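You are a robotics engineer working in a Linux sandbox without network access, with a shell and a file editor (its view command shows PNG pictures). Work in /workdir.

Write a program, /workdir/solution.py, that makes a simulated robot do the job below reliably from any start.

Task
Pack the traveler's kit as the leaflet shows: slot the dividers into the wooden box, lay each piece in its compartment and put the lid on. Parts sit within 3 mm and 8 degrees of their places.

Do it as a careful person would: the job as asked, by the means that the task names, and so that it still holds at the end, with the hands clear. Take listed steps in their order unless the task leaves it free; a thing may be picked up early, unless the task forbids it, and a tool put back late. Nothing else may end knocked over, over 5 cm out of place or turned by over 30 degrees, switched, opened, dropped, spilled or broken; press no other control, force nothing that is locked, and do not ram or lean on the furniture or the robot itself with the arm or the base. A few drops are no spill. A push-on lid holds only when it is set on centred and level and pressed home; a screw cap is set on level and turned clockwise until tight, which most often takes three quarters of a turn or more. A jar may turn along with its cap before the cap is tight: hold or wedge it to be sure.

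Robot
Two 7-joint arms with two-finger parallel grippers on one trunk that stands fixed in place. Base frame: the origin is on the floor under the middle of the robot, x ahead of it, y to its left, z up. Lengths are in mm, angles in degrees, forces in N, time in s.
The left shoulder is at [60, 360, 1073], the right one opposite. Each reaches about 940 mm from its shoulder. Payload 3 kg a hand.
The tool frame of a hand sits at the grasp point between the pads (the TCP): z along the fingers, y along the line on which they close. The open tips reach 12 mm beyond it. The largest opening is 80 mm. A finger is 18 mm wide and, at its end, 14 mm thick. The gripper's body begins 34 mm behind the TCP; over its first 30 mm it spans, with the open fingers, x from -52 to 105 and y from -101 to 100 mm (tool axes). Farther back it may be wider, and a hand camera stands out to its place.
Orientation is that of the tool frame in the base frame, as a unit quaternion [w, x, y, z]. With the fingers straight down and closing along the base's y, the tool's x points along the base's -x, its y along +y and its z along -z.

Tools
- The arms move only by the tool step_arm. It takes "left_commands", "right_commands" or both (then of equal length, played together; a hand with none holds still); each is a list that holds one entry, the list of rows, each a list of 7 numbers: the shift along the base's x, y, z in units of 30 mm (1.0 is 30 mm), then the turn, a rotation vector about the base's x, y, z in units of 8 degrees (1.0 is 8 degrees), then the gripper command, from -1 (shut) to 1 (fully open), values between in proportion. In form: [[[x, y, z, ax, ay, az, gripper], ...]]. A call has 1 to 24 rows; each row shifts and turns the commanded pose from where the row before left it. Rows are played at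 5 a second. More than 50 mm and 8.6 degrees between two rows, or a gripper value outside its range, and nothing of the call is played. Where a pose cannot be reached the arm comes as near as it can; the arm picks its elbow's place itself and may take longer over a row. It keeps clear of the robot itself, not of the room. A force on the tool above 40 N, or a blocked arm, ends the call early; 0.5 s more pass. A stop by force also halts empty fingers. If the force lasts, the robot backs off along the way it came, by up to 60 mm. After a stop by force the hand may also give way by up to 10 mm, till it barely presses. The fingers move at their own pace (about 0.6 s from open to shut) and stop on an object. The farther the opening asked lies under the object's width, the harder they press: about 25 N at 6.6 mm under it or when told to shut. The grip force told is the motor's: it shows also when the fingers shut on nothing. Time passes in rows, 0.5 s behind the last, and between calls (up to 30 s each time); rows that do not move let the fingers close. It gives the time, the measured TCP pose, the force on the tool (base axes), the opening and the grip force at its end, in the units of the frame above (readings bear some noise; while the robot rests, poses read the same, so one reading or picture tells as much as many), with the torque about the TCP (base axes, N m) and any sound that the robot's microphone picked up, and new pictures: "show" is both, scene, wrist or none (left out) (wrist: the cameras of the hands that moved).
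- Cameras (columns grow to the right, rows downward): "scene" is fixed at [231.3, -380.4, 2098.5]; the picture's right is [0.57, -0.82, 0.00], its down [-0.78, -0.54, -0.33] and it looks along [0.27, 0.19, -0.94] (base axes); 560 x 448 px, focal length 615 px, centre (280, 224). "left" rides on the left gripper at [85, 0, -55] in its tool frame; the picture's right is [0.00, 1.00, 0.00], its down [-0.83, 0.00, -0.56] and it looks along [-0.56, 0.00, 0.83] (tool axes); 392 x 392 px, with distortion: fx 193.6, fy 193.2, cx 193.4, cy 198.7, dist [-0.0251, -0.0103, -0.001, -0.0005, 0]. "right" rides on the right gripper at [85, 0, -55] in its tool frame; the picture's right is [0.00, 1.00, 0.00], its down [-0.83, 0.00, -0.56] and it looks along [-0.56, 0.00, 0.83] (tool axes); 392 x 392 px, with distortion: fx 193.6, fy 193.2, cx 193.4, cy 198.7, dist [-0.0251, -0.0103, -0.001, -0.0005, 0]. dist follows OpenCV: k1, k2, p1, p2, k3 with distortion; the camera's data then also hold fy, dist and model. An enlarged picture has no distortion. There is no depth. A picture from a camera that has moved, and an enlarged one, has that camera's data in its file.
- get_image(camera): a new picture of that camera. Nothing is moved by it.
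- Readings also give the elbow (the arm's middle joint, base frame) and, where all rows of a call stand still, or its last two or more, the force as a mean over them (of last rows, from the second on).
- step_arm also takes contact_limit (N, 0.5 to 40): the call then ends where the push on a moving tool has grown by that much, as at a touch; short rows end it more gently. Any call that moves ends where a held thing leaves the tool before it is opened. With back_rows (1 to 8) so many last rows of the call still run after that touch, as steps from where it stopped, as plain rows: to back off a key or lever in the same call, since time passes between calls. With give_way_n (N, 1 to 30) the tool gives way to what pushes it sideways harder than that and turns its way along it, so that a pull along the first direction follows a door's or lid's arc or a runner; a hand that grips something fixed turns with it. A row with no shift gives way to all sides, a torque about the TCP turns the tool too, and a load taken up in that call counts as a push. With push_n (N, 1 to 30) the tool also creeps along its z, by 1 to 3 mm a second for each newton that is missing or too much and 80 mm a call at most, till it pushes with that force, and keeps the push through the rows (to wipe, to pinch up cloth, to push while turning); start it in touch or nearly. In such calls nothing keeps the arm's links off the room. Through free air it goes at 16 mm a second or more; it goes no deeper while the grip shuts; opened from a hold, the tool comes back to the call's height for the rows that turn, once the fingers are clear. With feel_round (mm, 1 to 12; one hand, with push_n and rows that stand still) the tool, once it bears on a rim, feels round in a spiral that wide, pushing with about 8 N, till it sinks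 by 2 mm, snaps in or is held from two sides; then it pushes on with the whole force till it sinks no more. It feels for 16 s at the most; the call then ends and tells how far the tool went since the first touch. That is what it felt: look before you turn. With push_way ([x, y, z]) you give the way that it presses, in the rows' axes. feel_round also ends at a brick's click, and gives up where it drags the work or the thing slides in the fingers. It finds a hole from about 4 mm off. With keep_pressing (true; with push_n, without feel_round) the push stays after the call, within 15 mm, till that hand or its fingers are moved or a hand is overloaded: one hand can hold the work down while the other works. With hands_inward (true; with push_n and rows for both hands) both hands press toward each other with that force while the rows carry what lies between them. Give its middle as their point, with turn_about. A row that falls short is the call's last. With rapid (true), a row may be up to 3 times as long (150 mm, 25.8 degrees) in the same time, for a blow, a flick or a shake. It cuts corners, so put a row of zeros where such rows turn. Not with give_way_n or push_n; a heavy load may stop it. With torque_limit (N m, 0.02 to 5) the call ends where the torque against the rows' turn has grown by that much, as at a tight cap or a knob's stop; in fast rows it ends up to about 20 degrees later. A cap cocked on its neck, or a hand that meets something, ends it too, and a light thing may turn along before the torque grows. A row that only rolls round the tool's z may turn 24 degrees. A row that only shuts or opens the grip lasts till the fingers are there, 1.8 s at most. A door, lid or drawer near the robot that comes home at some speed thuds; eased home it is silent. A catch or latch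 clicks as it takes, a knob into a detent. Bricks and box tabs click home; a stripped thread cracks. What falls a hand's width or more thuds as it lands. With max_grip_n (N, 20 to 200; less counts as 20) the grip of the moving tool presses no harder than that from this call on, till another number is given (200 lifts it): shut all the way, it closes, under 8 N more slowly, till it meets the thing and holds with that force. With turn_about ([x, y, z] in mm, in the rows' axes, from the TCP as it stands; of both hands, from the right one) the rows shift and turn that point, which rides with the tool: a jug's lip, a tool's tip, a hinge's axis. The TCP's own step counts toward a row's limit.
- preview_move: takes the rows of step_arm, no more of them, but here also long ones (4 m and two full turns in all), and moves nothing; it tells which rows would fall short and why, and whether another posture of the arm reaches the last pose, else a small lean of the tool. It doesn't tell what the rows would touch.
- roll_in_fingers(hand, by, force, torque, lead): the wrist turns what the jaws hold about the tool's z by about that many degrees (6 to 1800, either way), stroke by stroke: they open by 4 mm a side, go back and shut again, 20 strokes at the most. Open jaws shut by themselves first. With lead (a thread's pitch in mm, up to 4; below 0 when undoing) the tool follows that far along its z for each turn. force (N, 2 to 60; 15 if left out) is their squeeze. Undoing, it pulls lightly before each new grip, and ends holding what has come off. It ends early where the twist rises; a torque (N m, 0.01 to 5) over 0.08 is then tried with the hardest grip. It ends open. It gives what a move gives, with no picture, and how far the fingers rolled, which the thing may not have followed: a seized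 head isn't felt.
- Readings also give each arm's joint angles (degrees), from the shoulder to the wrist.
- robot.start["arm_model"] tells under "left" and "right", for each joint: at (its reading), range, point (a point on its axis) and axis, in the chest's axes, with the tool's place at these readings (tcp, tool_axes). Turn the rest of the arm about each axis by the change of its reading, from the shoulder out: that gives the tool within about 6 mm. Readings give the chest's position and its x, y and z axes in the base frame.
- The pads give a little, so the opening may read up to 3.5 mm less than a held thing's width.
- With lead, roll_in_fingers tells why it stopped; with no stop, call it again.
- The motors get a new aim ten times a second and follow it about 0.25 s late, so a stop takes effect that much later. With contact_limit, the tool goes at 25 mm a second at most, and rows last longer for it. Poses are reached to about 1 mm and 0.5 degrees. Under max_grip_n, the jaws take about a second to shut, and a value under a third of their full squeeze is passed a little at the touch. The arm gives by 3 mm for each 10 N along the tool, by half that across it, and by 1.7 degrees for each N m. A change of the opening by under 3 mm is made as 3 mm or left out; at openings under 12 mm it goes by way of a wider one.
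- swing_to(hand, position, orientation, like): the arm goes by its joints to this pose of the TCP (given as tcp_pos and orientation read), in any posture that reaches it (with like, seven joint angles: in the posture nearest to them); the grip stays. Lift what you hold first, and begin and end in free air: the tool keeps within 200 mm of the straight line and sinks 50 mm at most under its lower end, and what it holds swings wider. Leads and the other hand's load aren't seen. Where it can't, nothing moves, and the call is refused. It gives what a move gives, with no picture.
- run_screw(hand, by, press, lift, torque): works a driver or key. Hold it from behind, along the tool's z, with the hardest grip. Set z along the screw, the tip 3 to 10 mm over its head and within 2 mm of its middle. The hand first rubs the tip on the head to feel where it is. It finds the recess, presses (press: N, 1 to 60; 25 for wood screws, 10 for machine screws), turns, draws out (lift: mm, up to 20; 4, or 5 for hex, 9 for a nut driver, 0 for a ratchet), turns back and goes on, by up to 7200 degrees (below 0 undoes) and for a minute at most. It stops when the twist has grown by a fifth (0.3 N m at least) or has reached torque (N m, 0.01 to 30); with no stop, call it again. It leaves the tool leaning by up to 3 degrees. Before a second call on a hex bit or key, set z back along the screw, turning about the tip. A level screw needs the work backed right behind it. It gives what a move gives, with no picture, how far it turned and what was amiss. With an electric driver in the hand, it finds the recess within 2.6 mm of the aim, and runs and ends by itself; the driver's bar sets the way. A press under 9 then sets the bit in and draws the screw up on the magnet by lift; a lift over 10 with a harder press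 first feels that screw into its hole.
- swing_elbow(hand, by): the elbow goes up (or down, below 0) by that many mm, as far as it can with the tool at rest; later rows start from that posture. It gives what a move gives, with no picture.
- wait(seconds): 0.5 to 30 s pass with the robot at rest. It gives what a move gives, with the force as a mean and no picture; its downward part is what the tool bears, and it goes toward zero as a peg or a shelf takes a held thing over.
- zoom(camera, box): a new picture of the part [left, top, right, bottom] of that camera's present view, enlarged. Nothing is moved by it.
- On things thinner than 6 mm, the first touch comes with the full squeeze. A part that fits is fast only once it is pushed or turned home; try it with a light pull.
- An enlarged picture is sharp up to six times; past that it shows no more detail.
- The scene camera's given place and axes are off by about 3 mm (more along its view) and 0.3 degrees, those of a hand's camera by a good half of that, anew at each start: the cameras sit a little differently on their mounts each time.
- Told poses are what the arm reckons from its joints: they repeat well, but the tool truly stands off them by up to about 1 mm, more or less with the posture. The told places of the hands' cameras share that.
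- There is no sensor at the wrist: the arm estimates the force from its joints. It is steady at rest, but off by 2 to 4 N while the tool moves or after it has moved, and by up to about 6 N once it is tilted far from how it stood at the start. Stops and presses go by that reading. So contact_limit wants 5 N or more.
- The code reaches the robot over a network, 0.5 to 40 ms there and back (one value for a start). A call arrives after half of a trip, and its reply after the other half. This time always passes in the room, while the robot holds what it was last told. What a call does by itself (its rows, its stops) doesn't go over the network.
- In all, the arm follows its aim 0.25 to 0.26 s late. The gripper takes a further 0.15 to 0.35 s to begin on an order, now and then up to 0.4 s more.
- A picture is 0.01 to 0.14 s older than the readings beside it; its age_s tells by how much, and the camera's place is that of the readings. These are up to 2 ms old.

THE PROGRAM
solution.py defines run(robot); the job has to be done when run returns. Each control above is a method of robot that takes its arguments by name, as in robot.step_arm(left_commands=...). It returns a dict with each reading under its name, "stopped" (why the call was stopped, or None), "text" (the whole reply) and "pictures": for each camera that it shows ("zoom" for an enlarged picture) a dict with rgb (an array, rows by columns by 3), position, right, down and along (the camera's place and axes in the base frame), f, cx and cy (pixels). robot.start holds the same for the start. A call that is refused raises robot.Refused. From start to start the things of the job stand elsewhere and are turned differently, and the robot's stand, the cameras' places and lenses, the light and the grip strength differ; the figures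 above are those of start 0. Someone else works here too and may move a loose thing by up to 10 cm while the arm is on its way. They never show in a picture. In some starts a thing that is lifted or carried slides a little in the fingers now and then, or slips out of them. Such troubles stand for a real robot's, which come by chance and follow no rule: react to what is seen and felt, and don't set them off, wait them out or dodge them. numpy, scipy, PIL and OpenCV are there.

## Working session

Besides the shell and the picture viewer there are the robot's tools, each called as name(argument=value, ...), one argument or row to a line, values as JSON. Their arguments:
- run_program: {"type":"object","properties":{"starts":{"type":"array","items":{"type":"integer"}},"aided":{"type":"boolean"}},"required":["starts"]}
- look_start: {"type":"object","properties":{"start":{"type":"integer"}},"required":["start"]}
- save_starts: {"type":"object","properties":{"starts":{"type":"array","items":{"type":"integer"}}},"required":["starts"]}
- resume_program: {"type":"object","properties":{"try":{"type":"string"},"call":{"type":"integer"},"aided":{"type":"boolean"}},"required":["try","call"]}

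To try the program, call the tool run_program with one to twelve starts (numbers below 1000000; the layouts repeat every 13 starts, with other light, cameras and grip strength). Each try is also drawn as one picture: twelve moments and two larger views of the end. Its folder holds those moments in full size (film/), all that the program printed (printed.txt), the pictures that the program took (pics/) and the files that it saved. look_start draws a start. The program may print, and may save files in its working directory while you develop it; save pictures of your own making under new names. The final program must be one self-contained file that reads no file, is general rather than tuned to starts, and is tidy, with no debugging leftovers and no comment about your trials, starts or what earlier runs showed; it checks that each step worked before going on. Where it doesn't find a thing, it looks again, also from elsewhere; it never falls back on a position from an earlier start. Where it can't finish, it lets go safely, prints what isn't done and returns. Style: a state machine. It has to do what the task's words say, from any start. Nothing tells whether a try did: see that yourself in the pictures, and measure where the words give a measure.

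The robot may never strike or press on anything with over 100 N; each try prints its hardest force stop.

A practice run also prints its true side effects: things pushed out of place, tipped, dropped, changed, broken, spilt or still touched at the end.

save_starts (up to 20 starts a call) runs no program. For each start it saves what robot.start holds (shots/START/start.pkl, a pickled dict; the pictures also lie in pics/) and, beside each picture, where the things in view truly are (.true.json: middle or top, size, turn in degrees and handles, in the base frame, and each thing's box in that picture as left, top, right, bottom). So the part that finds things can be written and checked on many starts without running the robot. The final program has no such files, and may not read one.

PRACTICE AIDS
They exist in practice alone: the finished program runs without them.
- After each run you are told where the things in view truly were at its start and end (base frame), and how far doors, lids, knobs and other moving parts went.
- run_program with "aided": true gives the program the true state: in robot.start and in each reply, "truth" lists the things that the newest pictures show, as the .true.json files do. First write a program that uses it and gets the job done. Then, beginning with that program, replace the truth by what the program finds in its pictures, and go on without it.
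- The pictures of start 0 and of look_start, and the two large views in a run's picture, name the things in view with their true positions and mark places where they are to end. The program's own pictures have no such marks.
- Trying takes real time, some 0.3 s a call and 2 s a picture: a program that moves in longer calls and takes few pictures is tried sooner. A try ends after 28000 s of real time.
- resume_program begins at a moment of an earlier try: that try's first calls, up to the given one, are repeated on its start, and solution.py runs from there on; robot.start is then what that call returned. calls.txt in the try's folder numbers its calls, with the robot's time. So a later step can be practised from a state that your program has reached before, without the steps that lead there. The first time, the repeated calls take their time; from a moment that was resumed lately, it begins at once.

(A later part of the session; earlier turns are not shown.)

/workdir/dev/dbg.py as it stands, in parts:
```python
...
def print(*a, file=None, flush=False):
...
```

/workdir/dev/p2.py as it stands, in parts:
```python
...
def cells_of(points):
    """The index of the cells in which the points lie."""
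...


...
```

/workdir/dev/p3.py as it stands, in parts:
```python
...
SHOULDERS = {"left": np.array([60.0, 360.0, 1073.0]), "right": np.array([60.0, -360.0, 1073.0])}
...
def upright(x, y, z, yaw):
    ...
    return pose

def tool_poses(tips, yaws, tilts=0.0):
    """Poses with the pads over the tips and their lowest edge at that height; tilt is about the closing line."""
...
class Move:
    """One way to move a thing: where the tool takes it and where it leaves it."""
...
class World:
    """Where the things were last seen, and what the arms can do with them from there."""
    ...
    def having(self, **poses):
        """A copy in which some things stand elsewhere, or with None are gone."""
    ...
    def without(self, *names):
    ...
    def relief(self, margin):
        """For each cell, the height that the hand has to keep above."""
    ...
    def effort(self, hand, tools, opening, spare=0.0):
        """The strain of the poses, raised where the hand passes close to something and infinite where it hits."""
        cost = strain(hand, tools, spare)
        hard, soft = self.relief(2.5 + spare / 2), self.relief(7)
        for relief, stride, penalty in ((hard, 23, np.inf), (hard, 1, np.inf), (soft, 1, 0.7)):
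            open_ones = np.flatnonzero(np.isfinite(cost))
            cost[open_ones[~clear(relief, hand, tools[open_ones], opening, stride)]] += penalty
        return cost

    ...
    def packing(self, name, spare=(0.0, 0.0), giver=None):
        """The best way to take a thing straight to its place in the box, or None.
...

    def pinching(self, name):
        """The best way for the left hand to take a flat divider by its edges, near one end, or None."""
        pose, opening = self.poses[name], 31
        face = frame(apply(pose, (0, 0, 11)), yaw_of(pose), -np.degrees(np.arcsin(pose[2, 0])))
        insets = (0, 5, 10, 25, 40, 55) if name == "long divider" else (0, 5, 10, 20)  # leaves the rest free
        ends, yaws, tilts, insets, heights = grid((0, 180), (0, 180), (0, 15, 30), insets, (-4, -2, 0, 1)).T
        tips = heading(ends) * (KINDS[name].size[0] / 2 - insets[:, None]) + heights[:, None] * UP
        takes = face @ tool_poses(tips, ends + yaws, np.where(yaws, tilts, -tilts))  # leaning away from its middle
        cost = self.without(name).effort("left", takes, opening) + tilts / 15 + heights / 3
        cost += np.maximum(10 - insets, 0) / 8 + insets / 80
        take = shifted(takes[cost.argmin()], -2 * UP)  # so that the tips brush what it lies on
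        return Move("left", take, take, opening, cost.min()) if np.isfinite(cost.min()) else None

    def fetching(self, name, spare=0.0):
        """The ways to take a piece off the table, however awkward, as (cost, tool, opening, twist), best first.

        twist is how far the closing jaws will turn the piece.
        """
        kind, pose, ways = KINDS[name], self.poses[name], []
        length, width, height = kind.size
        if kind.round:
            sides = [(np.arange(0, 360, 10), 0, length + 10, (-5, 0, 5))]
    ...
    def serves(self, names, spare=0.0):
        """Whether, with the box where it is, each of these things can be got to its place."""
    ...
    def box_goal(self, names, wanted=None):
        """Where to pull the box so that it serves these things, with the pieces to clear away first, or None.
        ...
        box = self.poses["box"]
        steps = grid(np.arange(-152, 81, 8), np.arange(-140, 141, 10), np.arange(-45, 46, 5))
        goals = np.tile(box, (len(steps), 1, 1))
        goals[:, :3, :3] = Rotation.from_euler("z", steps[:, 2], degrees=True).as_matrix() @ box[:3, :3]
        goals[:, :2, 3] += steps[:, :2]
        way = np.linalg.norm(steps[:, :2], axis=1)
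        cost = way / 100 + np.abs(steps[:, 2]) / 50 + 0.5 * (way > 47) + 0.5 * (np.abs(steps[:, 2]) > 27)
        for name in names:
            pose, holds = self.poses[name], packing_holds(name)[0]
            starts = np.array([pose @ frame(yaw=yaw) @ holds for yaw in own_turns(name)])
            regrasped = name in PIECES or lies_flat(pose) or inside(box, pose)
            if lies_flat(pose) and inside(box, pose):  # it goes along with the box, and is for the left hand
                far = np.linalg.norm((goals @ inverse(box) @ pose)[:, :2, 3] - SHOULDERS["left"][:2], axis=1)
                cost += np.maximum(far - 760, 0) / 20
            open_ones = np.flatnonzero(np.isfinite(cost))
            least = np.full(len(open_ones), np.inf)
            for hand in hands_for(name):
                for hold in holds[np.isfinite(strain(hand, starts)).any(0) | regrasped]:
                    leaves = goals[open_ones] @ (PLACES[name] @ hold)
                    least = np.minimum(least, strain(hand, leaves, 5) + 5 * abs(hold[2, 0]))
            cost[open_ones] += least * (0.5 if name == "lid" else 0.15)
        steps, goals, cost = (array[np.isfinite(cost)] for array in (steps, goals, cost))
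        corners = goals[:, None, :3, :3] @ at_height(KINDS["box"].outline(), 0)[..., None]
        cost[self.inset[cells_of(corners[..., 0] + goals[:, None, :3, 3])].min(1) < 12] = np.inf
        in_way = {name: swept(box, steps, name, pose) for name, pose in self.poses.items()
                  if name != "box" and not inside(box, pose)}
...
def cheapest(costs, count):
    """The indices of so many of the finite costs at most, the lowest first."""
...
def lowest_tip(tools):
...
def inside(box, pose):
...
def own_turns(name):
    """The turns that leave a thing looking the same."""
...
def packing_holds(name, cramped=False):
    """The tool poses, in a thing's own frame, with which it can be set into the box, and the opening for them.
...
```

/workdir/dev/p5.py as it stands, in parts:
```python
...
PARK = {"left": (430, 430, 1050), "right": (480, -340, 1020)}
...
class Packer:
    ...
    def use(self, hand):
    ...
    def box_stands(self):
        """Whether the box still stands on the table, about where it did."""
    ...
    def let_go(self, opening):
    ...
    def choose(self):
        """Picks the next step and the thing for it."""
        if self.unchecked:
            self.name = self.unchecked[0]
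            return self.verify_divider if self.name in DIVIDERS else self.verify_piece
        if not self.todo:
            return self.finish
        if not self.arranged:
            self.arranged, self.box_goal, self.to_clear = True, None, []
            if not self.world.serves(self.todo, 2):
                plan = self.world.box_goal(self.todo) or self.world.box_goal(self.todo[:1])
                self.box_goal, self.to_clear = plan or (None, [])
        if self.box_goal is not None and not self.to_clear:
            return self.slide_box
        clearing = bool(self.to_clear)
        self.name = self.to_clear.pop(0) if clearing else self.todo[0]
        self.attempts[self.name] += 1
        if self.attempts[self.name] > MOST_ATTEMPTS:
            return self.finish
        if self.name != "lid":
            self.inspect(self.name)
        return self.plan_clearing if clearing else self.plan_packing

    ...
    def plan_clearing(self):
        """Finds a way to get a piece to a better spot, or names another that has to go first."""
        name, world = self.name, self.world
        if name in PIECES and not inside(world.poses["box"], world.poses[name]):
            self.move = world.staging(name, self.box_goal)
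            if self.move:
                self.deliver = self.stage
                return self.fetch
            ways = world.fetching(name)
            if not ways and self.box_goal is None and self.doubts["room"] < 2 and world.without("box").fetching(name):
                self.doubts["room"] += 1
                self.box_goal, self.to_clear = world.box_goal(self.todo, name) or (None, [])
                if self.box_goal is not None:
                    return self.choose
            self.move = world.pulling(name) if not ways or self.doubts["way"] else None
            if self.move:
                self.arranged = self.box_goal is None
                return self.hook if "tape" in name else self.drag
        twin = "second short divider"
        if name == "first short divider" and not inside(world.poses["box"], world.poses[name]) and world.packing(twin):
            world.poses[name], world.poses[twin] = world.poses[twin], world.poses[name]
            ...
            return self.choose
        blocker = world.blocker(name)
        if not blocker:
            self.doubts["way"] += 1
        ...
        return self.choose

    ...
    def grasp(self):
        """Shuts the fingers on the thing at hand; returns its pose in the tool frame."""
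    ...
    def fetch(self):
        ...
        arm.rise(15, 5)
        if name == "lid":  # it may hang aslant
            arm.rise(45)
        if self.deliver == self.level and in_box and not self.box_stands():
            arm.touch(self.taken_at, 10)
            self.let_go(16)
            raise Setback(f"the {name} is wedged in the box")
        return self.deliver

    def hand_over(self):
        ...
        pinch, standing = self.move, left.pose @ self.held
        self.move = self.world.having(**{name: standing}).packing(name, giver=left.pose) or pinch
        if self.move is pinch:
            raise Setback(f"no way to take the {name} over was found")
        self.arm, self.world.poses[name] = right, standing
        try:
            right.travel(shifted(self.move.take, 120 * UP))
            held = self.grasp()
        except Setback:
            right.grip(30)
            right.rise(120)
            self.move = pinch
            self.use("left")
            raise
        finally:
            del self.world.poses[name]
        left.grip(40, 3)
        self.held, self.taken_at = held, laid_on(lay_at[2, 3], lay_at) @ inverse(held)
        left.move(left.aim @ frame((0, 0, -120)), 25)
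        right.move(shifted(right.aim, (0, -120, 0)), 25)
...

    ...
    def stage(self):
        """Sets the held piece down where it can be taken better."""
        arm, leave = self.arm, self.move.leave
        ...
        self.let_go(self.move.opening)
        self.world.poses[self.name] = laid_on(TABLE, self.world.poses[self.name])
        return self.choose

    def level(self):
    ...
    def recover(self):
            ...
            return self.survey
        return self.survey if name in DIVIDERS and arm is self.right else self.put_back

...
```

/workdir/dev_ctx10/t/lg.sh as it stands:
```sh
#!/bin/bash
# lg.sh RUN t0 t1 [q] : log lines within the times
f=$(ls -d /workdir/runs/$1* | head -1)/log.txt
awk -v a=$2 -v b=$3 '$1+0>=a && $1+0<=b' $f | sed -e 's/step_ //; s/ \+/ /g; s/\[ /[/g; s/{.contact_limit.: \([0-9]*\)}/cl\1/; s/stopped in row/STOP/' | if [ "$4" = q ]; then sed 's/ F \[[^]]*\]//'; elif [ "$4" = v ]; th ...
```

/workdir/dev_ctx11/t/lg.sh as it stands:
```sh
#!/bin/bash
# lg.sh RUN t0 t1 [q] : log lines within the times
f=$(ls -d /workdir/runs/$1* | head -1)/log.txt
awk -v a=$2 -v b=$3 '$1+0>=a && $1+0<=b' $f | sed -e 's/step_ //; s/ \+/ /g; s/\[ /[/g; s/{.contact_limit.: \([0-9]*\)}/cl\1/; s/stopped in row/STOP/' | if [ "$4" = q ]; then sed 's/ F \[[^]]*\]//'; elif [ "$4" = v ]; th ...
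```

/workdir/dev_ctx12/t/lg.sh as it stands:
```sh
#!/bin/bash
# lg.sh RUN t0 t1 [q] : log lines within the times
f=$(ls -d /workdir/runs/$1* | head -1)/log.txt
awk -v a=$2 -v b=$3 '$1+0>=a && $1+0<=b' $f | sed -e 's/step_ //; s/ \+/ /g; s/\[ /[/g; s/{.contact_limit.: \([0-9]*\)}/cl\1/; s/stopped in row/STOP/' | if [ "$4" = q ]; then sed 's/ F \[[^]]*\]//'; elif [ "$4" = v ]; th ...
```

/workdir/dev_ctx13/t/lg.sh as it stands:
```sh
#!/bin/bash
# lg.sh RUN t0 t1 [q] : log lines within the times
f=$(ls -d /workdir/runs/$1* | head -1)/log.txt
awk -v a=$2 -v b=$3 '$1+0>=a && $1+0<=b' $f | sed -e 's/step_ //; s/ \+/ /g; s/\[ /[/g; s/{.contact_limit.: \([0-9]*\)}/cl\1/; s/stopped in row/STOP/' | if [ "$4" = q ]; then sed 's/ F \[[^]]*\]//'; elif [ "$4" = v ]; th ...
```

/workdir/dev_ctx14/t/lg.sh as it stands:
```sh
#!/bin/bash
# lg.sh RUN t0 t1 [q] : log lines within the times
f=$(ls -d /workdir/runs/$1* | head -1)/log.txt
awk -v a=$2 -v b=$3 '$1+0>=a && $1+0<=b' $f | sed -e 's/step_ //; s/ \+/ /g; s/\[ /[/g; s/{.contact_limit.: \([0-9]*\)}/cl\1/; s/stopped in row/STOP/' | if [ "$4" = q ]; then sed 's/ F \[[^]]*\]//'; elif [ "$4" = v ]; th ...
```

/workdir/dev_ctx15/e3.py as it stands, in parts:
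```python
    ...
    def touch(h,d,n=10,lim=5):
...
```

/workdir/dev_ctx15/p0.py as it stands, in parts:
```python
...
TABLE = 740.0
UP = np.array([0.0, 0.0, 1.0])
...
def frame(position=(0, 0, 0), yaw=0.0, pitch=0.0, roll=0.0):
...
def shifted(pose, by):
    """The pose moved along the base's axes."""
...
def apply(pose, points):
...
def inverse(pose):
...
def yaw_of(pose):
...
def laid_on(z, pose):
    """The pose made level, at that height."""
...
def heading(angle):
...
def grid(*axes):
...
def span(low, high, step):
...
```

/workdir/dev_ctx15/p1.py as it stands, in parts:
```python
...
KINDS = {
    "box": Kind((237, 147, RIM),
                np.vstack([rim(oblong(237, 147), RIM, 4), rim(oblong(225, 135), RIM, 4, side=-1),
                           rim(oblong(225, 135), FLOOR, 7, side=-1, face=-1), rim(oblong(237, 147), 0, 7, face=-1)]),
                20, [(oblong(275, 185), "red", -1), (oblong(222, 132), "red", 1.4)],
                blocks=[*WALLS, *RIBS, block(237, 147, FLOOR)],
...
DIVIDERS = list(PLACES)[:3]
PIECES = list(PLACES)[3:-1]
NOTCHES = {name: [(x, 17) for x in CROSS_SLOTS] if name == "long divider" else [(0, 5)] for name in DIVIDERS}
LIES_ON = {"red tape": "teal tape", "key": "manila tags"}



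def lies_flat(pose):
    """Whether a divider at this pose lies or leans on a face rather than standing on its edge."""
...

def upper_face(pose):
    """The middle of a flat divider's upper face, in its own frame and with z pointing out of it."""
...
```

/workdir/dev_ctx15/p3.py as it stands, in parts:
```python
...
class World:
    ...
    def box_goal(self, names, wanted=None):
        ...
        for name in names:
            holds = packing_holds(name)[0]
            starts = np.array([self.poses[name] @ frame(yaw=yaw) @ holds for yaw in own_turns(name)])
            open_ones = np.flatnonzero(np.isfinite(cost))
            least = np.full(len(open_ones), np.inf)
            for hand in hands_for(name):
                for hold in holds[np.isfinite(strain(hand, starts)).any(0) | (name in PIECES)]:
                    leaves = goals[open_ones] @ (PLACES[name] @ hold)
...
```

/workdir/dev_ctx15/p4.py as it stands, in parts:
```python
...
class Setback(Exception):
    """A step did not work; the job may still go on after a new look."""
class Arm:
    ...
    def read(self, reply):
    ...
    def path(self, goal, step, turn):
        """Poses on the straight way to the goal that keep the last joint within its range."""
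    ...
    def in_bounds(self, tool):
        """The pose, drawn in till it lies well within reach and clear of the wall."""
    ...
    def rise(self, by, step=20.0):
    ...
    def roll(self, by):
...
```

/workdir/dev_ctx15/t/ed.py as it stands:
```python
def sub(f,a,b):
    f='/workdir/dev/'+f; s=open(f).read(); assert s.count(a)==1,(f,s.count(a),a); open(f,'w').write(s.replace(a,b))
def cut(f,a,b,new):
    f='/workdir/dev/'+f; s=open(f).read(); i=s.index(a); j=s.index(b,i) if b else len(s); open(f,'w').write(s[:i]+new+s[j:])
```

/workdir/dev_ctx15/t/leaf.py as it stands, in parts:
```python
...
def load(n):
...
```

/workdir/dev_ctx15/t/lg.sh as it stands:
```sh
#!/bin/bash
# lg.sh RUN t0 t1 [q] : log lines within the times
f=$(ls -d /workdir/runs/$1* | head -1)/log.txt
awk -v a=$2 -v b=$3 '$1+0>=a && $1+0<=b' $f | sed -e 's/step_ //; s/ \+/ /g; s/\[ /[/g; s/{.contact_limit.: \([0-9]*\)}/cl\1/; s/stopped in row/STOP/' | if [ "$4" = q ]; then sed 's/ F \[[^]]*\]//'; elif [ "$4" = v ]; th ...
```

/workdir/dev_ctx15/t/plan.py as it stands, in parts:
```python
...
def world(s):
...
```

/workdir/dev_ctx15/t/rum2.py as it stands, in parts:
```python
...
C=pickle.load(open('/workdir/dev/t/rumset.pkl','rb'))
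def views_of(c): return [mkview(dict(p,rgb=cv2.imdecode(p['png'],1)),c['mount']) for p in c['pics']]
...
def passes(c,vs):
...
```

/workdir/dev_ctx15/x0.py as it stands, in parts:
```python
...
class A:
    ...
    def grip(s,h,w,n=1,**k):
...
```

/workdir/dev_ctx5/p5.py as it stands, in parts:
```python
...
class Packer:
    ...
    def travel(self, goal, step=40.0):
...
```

```bash
cd /workdir && W=175 dev/t/lg.sh 065_start314 200 335 q | grep -v "fit.* box\|fit.*tin\|fit.*tape\|fit.*rest\|fit.*tick\|fit.*tags\|fit.*lid" | cut -c1-165 | head -64
```

```text
 210.2 #133 r n2 [782.3, -124.3, 930.6] yaw 17.9 lean 0.2 w 80.0 q [20, 48, -3, 67, 2, 65, -1, -265] 
 211.0 #134 r n1 [782.6, -124.1, 911.4] yaw 17.9 lean 0.0 w 80.0 q [20, 49, -3, 68, 2, 63, -1, -264] 
 212.0 fit54 long divider v[24] q0.97 [739.5 -138.2 747.8] -109.6/84.3 moved [0.4 0. 0.2] 0.0 err [-0.8 1.5 0.7] 0.4 tilt 90
 212.0 STATE choose long divider
 212.0 STATE slide_box long divider
 216.0 #137 r n2 [742.4, -136.1, 909.5] yaw 17.9 lean 0.1 w 80.0 q [20, 40, -3, 84, 2, 56, -1, -271] 
 220.4 #140 r n13 [672.6, -137.2, 910.3] yaw 90.6 lean 0.3 w 24.6 q [10, 29, 11, 104, -7, 48, -66, -305] 
 221.6 #141 swing r n0 [672.3, -137.0, 910.2] yaw 90.5 lean 0.3 w 24.6 q [25, 28, -6, 104, 4, 48, -73, -272] 
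 222.7 #142 r n3 [672.8, -137.5, 828.5] yaw 90.4 lean 0.2 w 24.6 q [24, 37, -5, 104, 4, 40, -73, -261] 
 227.4 #145 r n15 [672.5, -136.9, 781.0] yaw 90.4 lean 0.1 w 24.6 q [24, 42, -4, 102, 5, 35, -73, -255] cl8 
 228.5 #146 r n1 [672.6, -136.8, 781.0] yaw 90.5 lean 0.1 w 5.9 q [24, 42, -4, 102, 5, 35, -73, -255] 
 231.7 #147 r n13 [635.2, -145.4, 781.0] yaw 105.7 lean 0.2 w 5.9 q [22, 37, -2, 112, 3, 31, -87, -264] 
 232.8 #148 r n1 [635.3, -145.3, 781.1] yaw 105.7 lean 0.2 w 23.8 q [22, 37, -2, 112, 3, 31, -87, -264] 
 234.3 #149 r n5 [635.0, -145.8, 910.5] yaw 105.7 lean 0.2 w 23.8 q [22, 22, -2, 113, 1, 44, -86, -288] 
 236.5 #150 r n8 [672.9, -135.2, 910.2] yaw 59.2 lean 0.1 w 23.8 q [28, 29, -8, 103, 5, 49, -42, -267] 
 238.4 #151 r n7 [703.6, -126.5, 909.9] yaw 19.9 lean 0.3 w 23.8 q [34, 35, -16, 94, 11, 53, -7, -243] 
 239.4 STATE choose long divider
 240.6 #154 r n2 [741.9, -114.9, 909.8] yaw 20.1 lean 0.3 w 23.8 q [31, 42, -15, 81, 12, 58, -6, -238] 
 241.6 fit64 long divider v[28] q0.97 [700.3 -129.4 747.8] -94.5/84.3 moved [-0.3 0. -0.5] -0.0 err [-0.6 1.5 0.7] 0.5 tilt 90
 241.6 STATE plan_packing long divider
 243.0 #157 r n4 [741.6, -114.4, 1019.5] yaw 19.6 lean 0.1 w 23.8 q [31, 36, -16, 76, 10, 70, -5, -250] 
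 245.7 #158 r n11 [479.1, -340.2, 1019.5] yaw 0.0 lean 0.3 w 23.8 q [28, -20, -25, 147, -11, 52, 11, -410] 
 246.5 #159 swing r n0 [479.4, -339.8, 1019.6] yaw 0.1 lean 0.2 w 23.8 q [28, -20, -25, 146, -11, 52, 11, -410] 
 246.5 STATE fetch long divider
 248.8 #160 l n9 [561.5, 186.6, 1049.8] yaw -47.3 lean 0.2 w 40.2 q [24, -2, -5, 124, 0, 58, -28, 336] 
 251.4 #161 l n9 [694.2, -57.3, 1050.0] yaw -94.5 lean 0.1 w 40.2 q [30, 44, 5, 56, -4, 80, -60, 212] 
 253.4 #162 l n7 [694.1, -57.0, 827.9] yaw -94.3 lean 0.1 w 40.2 q [31, 56, 3, 69, -3, 56, -60, 197] 
 254.4 fit65 long divider v[29] q0.97 [701.9 -129.5 748. ] -94.5/84.3 moved [-0. 0. -1.6] 0.0 err [1. 1.4 0.9] 0.5 tilt 90
 255.8 #165 l n4 [696.2, -56.5, 776.2] yaw -94.3 lean 0.1 w 30.8 q [31, 62, 3, 66, -4, 52, -59, 192] 
 257.5 #166 l n6 [695.8, -56.9, 758.2] yaw -94.3 lean 0.1 w 30.8 q [31, 64, 3, 65, -4, 52, -59, 190] cl10 
 258.6 #167 l n1 [695.8, -56.9, 758.1] yaw -94.3 lean 0.1 w 21.1 q [31, 64, 3, 65, -4, 52, -59, 190] 
 260.0 #168 l n4 [696.4, -56.8, 772.7] yaw -94.3 lean 0.1 w 21.1 q [31, 62, 3, 66, -4, 52, -59, 192] 
 260.0 STATE hand_over long divider
 262.9 #169 l n12 [695.6, -56.8, 1009.3] yaw -94.3 lean 0.2 w 21.1 q [30, 44, 5, 61, -4, 74, -59, 213] 
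 264.8 #170 l n7 [598.9, 29.8, 1010.3] yaw -60.0 lean 0.3 w 21.1 q [33, 17, -2, 104, 0, 58, -29, 268] 
 268.6 #171 swing l n0 [599.9, 30.8, 1009.9] yaw -138.4 lean 89.8 w 21.1 q [-36, 28, 61, 129, 130, 48, -81, 410] 
 270.0 #172 r n4 [479.7, -340.1, 1141.7] yaw 0.0 lean 0.3 w 23.8 q [27, -27, -21, 134, -10, 72, 11, -420] 
 270.7 #173 swing r n0 [479.9, -340.5, 1141.5] yaw 0.1 lean 0.2 w 23.8 q [25, -26, -19, 134, -9, 72, 10, -415] 
 273.5 #174 r n11 [542.3, -217.4, 1142.2] yaw 62.6 lean 1.8 w 23.8 q [39, -11, -22, 119, -2, 71, -44, -373] 
 274.6 #175 swing r n0 [542.2, -217.7, 1141.9] yaw 62.5 lean 1.9 w 23.8 q [32, -10, -15, 119, -1, 71, -45, -367] 
 278.1 #176 r n15 [626.1, -55.0, 1141.7] yaw 147.3 lean 3.8 w 23.8 q [34, 15, -8, 88, 6, 77, -122, -278] 
 280.8 #177 r n11 [677.0, 60.7, 1141.9] yaw -150.0 lean 5.4 w 23.8 q [31, 44, 3, 44, 3, 92, -176, -212] 
 281.9 #178 swing r n0 [678.3, 61.1, 1142.3] yaw -150.3 lean 5.3 w 23.8 q [36, 44, -7, 42, 10, 93, -178, -204] 
 282.6 #179 r n1 [678.2, 60.8, 1142.1] yaw -150.3 lean 5.3 w 23.8 q [36, 45, -7, 42, 10, 94, -178, -204] 
 283.3 #180 r n1 [683.4, 65.8, 1142.4] yaw -149.7 lean 5.3 w 23.8 q [34, 52, -4, 28, 9, 99, -177, -197] SHORT : row 1 (row 1: the arm is stretched; short by 5.0 mm a
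 284.2 #181 r n1 [684.2, 64.5, 1141.1] yaw -150.2 lean 5.3 w 29.6 q [34, 52, -4, 28, 8, 99, -177, -197] 
 285.1 #182 r n8 [682.8, 64.4, 1144.0] yaw -150.2 lean 5.3 w 29.6 q [34, 52, -4, 28, 8, 100, -177, -197] SHORT : row 1 (row 1: the arm is stretched; short by 9.0 mm 
 285.1 SETBACK the right arm was stopped: out of reach
 285.1 >> Setback: the right arm was stopped: out of reach.
 285.1 STATE recover long divider
 286.6 #183 r n3 [682.9, 64.4, 1143.8] yaw -150.2 lean 5.3 w 0.0 q [34, 52, -4, 28, 8, 100, -177, -197] 
 288.0 #184 r n3 [682.9, 64.4, 1143.8] yaw -150.2 lean 5.3 w 16.0 q [34, 52, -4, 28, 8, 100, -177, -197] 
 288.7 #185 r n1 [682.9, 64.4, 1143.8] yaw -150.2 lean 5.3 w 16.0 q [34, 52, -4, 28, 8, 100, -177, -197] 
 289.4 #186 r n1 [682.9, 64.4, 1143.8] yaw -150.2 lean 5.3 w 16.0 q [34, 52, -4, 28, 8, 100, -177, -197] 
 289.4 STATE survey long divider
 291.8 #187 r n9 [647.5, 55.8, 1144.5] yaw 156.0 lean 3.8 w 80.0 q [38, 33, -5, 61, 7, 86, -123, -219] 
 294.8 #188 r n12 [599.2, 43.9, 1144.2] yaw 84.8 lean 1.5 w 80.0 q [49, 22, -16, 79, 8, 80, -52, -229] 
 296.9 #189 r n8 [568.1, 36.7, 1144.1] yaw 38.1 lean 0.2 w 80.0 q [55, 16, -20, 87, 6, 78, -4, -242] 
 298.1 #190 swing r n0 [567.3, 37.5, 1144.3] yaw 38.4 lean 0.2 w 80.0 q [43, 16, -6, 87, 2, 78, -1, -254] 
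 299.1 #191 r n2 [567.3, 37.0, 1084.9] yaw 37.8 lean 0.2 w 80.0 q [43, 17, -6, 94, 2, 69, -1, -251] 
 302.2 #194 r n8 [673.2, -160.8, 1085.1] yaw 18.1 lean 0.3 w 80.0 q [30, 17, -14, 94, 5, 69, -3, -293] 
 305.1 #197 r n6 [705.3, -346.3, 1085.5] yaw -1.9 lean 0.2 w 80.0 q [19, 18, -20, 94, 7, 70, -1, -332] 
 306.3 #198 swing r n0 [704.9, -346.3, 1085.1] yaw -1.8 lean 0.1 w 80.0 q [7, 17, -7, 94, 2, 69, 2, -349] 
 307.2 #199 r n2 [704.6, -382.1, 1085.4] yaw -1.8 lean 0.2 w 80.0 q [5, 17, -8, 94, 2, 69, -2, -357] 
```

```bash
cd /workdir && python3 - <<'E'
exec(open('/workdir/dev/t/ed.py').read())
cut('p3.py','''    def pinching(self, name):''','''    def fetching(self''','''    def astray(self, name):
        """Whether that thing is a divider that has fallen over or into the box."""
        return name in DIVIDERS and (lies_flat(self.poses[name]) or inside(self.poses["box"], self.poses[name]))

    def pinching(self, name, hand="left"):
        """The best way to pick up a fallen divider, or None. The left hand leaves most of it free for the right."""
        flat, half = lies_flat(self.poses[name]), KINDS[name].size[0] / 2
        opening, usual = 31 if flat else 16, 10 if hand == "left" else half
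        insets = np.arange(0, half - 46 if hand == "left" else half, 5)
        ends, yaws, tilts, insets, heights = grid((0, 180), (0, 180), (0, 15, 30), insets, (-4, -2, 0, 1)).T
        tips = heading(ends) * (half - insets[:, None]) + (heights[:, None] + 5 * (not flat)) * UP
        takes = spine(self.poses[name]) @ tool_poses(tips, ends + yaws, np.where(yaws, tilts, -tilts))  # leaning out
        cost = self.without(name).effort(hand, takes, opening) + tilts / 15 + heights / 3
        cost += np.maximum(10 - insets, 0) / 8 + np.abs(insets - usual) / 80
        take = shifted(takes[cost.argmin()], -2 * UP)  # so that the tips brush what it lies on
        return Move(hand, take, take, opening, cost.min()) if np.isfinite(cost.min()) else None

    def rescuing(self, name):
        """A way for the right hand to take a fallen divider to the open table, in reach of the left one, or None."""
        move, pose, others = self.pinching(name, "right"), self.poses[name], self.without(name)
        if not move:
            return None
        spots = grid(span(570, 810, 12), span(-200, 230, 12), [TABLE + (1.5 if lies_flat(pose) else 11)])
        spots = np.vstack([np.insert(spots, 3, yaw, axis=1) for yaw in range(0, 360, 15)])
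        spines = np.tile(np.eye(4), (len(spots), 1, 1))
        spines[:, :3, :3] = Rotation.from_euler("z", spots[:, 3], degrees=True).as_matrix()
        spines[:, :3, 3] = spots[:, :3]
        area = grid(span(-0.5, 0.5, 0.04) * KINDS[name].size[0], (-12, 0, 12), [0])
        free = (others.relief(6) < TABLE + 2) & (self.inset > 0)
        spines = spines[free[cells_of(area @ spines[:, :3, :3].transpose(0, 2, 1) + spines[:, None, :3, 3])].all(1)]
        leaves = spines @ inverse(spine(pose)) @ move.take
        leaves[:, 2, 3] += np.maximum(TABLE + 1.5 - lowest_tip(leaves), 0)
        cost = others.effort("right", leaves, move.opening, 3)
        cost += np.linalg.norm(spines[:, :2, 3] - SHOULDERS["left"][:2], axis=1) / 200
        for best in cheapest(cost, 100):
            lying = laid_on(TABLE + 1.5, spines[best]) @ frame((0, 11, 0), roll=90)
            if others.having(**{name: lying}).pinching(name):
                return Move("right", move.take, leaves[best], move.opening, move.cost + cost[best])
        return None

''')
cut('p3.py','''            pose, holds = self.poses[name], packing_holds(name)[0]
''','''            open_ones = np.flatnonzero(np.isfinite(cost))
            least''','''            holds = packing_holds(name)[0]
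            starts = np.array([self.poses[name] @ frame(yaw=yaw) @ holds for yaw in own_turns(name)])
''')
sub('p3.py','''.any(0) | regrasped]:''','''.any(0) | (name in PIECES)]:''')
sub('p1.py','''def upper_face(pose):''','''def spine(pose):
    """The frame in a divider's middle that follows its slope but not its roll."""
    return frame(apply(pose, (0, 0, 11)), yaw_of(pose), -np.degrees(np.arcsin(pose[2, 0])))


def upper_face(pose):''')
sub('p1.py','''"key": "manila tags"}



def''','''"key": "manila tags"}


def''')
sub('p5.py','''            if not self.world.serves(self.todo, 2):
                plan = self.world.box_goal(self.todo) or self.world.box_goal(self.todo[:1])
''','''            names = [name for name in self.todo if not self.world.astray(name)]
            if not self.world.serves(names, 2):
                plan = self.world.box_goal(names) or self.world.box_goal(names[:1])
''')
sub('p5.py','''        blocker = world.blocker(name)
        if not blocker:''','''        self.move = world.rescuing(name) if name in DIVIDERS and name in self.left_at else None
        if self.move:
            self.deliver = self.stage
            return self.fetch
        blocker = world.blocker(name)
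        if not blocker:''')
sub('p5.py','''"""Finds a way to get a piece to a better spot''','''"""Finds a way to get a thing to a better spot''')
sub('p5.py','''        if name == "lid":  # it may hang aslant
            arm.rise(45)
        if self.deliver == self.level and in_box and not self.box_stands():
            arm.touch(self.taken_at, 10)
            self.let_go(16)
            raise Setback(f"the {name} is wedged in the box")
''','''        if name in DIVIDERS and in_box and arm is self.right and not self.box_stands():
            arm.touch(self.taken_at, 10)
            self.let_go(self.move.opening)
            raise Setback(f"the {name} is wedged in the box")
        if name == "lid" or name in DIVIDERS and in_box:  # it may hang aslant
            arm.rise(45)
''')
sub('p5.py','''        self.arm, self.world.poses[name] = right, standing
        try:
            right.travel(shifted(self.move.take, 120 * UP))
            held = self.grasp()
        except Setback:
            right.grip(30)
            right.rise(120)
            self.move = pinch
            self.use("left")
            raise
''','''        self.arm, self.world.poses[name] = right, standing
        above = right.in_bounds(shifted(self.move.take, 120 * UP))
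        try:
            right.travel(above)
            held = self.grasp()
        except Setback:
            self.arm, self.move = left, pinch
            right.grip(30)
            right.move(above, 20)
            right.travel(upright(*PARK["right"], 0))
            raise
''')
sub('p5.py','''        self.held, self.taken_at = held, laid_on(lay_at[2, 3], lay_at) @ inverse(held)
''','''        self.held, self.taken_at, self.deliver = held, laid_on(lay_at[2, 3], lay_at) @ inverse(held), self.level
''')
sub('p5.py','''packing(name, giver=left.pose)''','''packing(name, (12, 0), left.pose)''')
sub('p5.py','''        return self.survey if name in DIVIDERS and arm is self.right else self.put_back''','''        return self.survey if self.deliver == self.level else self.put_back''')
sub('p5.py','''        """Sets the held piece down where it can be taken better."""''','''        """Sets the held thing down where it can be taken better."""''')
sub('p5.py','''        self.world.poses[self.name] = laid_on(TABLE, self.world.poses[self.name])
        return self.choose
''','''        self.world.poses[self.name] = laid_on(TABLE, self.world.poses[self.name])
        return self.survey if self.name in DIVIDERS else self.choose
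''')
E
awk 'length>120' dev/p?.py; grep -n "def cells_of" -A6 dev/p2.py; cat > dev/t/why.py <<'E'
# why.py CASE... : can the planner take that fallen divider?
import sys; A=sys.argv[1:]; sys.argv=sys.argv[:1]
exec(open('/workdir/dev/t/rum2.py').read().split("if __name__")[0]); exec(open('/workdir/dev/t/rumv5.py').read())
import os
F='/workdir/dev/t/rumposes.pkl'; K=pickle.load(open(F,'rb')) if os.path.exists(F) else {}
def pose_of(i): return passes(C[i],views_of(C[i]))[-1]
B={'near':frame((545,-150,TABLE),180),'right':frame((720,-560,TABLE),-90),'far':frame((965,-150,TABLE),0)}
if __name__=='__main__':
    I=eval(A[0]); new=[i for i in I if i not in K]
    with mp.Pool(2) as P: K.update(zip(new,P.map(pose_of,new,1)))
    pickle.dump(K,open(F,'wb')); ok=res=0
    for i in I:
        c=C[i]; n=c['name']; p=K[i][0]; w=World({**c['poses'],n:p},B); m=w.packing(n); rel=inverse(w.poses['box'])@p
        t0=time.process_time(); r=w.rescuing(n); t0=time.process_time()-t0; ok+=bool(m); res+=bool(r)
        if not m or not r: print(i,c['run'],n[:5],'flat' if lies_flat(p) else 'std',apply(rel,(0,0,11)).round(),round(yaw_of(rel)),'pitch',round(np.degrees(np.arcsin(p[2,0]))),'roll',round(np.degrees(np.arcsin(p[2,1]))),m and round(m.cost,1),'rescue',r and (round(float(r.cost),1),r.leave[:2,3].round()),'pinch',bool(w.pinching(n,'right')),'%.0fs'%t0)
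    print(len(I),'direct',ok,'rescue',res)
E
OMP_NUM_THREADS=1 python3 dev/t/rumset.py | head -1; time OMP_NUM_THREADS=1 timeout 570 python3 dev/t/why.py 'range(61,95)'
```

```text
209:def cells_of(points):
210-    """The index of the cells in which the points lie."""
211-    cells = np.rint((points[..., :2] - CORNER) / CELL).astype(int).clip(0, np.array(SHAPE) - 1)
212-    return cells[..., 0], cells[..., 1]
213-
214-
215-def paint(raster, outline, value, corner=CORNER, cell=CELL):
118 57
62 063/213 first flat [-54.  -6.  27.] -46 pitch -15 roll 69 None rescue (1.9, array([570., 226.])) pinch True 0s
80 064/213 first flat [-55.  10.  26.] -52 pitch 15 roll 71 None rescue (1.8, array([570., 194.])) pinch True 0s
91 064/311 secon flat [38.  0. 29.] -62 pitch 0 roll 88 None rescue (1.8, array([570., 231.])) pinch True 0s
92 064/311 secon flat [38.  0. 29.] -62 pitch 0 roll 88 None rescue (1.8, array([570., 231.])) pinch True 0s
34 direct 30 rescue 34
real	3m26.663s
user	6m16.904s
sys	0m16.796s
```

```bash
cd /workdir && ls && wc -l dev/p?.py && cat dev/build.sh && ls dev/t | head -80
```

```text
dev
dev_ctx10
dev_ctx11
dev_ctx12
dev_ctx13
dev_ctx14
dev_ctx15
dev_ctx3
dev_ctx4
dev_ctx5
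dev_ctx6
dev_ctx7
dev_ctx8
dev_ctx9
final_v1.py.txt
final_v2.py.txt
pics
runs
shots
solution.py
start0
view
   106 dev/p0.py
   179 dev/p1.py
   551 dev/p2.py
   565 dev/p3.py
   197 dev/p4.py
   799 dev/p5.py
  2397 total
#!/bin/bash
# usage: build.sh [final | dbg [experiment.py]]
cd /workdir/dev
if [ "$1" = final ]; then cat p[0-9].py > ../solution.py; else cat p[0-9].py dbg.py $2 > ../solution.py; fi
python3 -c "import ast;ast.parse(open('/workdir/solution.py').read())" && wc -l ../solution.py
bend.py
bias.py
box.py
boxalias.py
boxreg.py
col.py
dims.py
dims2.py
dims3.py
dims4.py
dims5.py
dragmc.py
ed.py
end033.txt
end059.txt
end060.txt
endchk.py
ev.py
finaloff.py
heldturn.py
heldturn2.py
heldturn3.py
hues.py
k213.py
key.py
key2.py
key3.py
key4.py
leaf.py
lg.sh
lib.py
lidrum.py
lidstat.py
marg.py
near.py
path.py
pieceerr.py
plan.py
planall.sh
prelid.py
pv.py
q.py
q6.py
q7.py
qs.py
qs2.py
qs3.py
refit.py
reg.py
rum.py
rum2.py
rumposes.pkl
rumset.pkl
rumset.py
rumv1.py
rumv2.py
rumv3.py
rumv4.py
rumv5.py
scan.py
seal.py
seal2.py
shapes.py
shapes2.py
show.py
simplan.py
sunk.py
surv.py
surveys.pkl
svreg.py
track.py
vbias.py
wall.py
wallmap.py
why.py
wid.py
wr.py
zs.py
```

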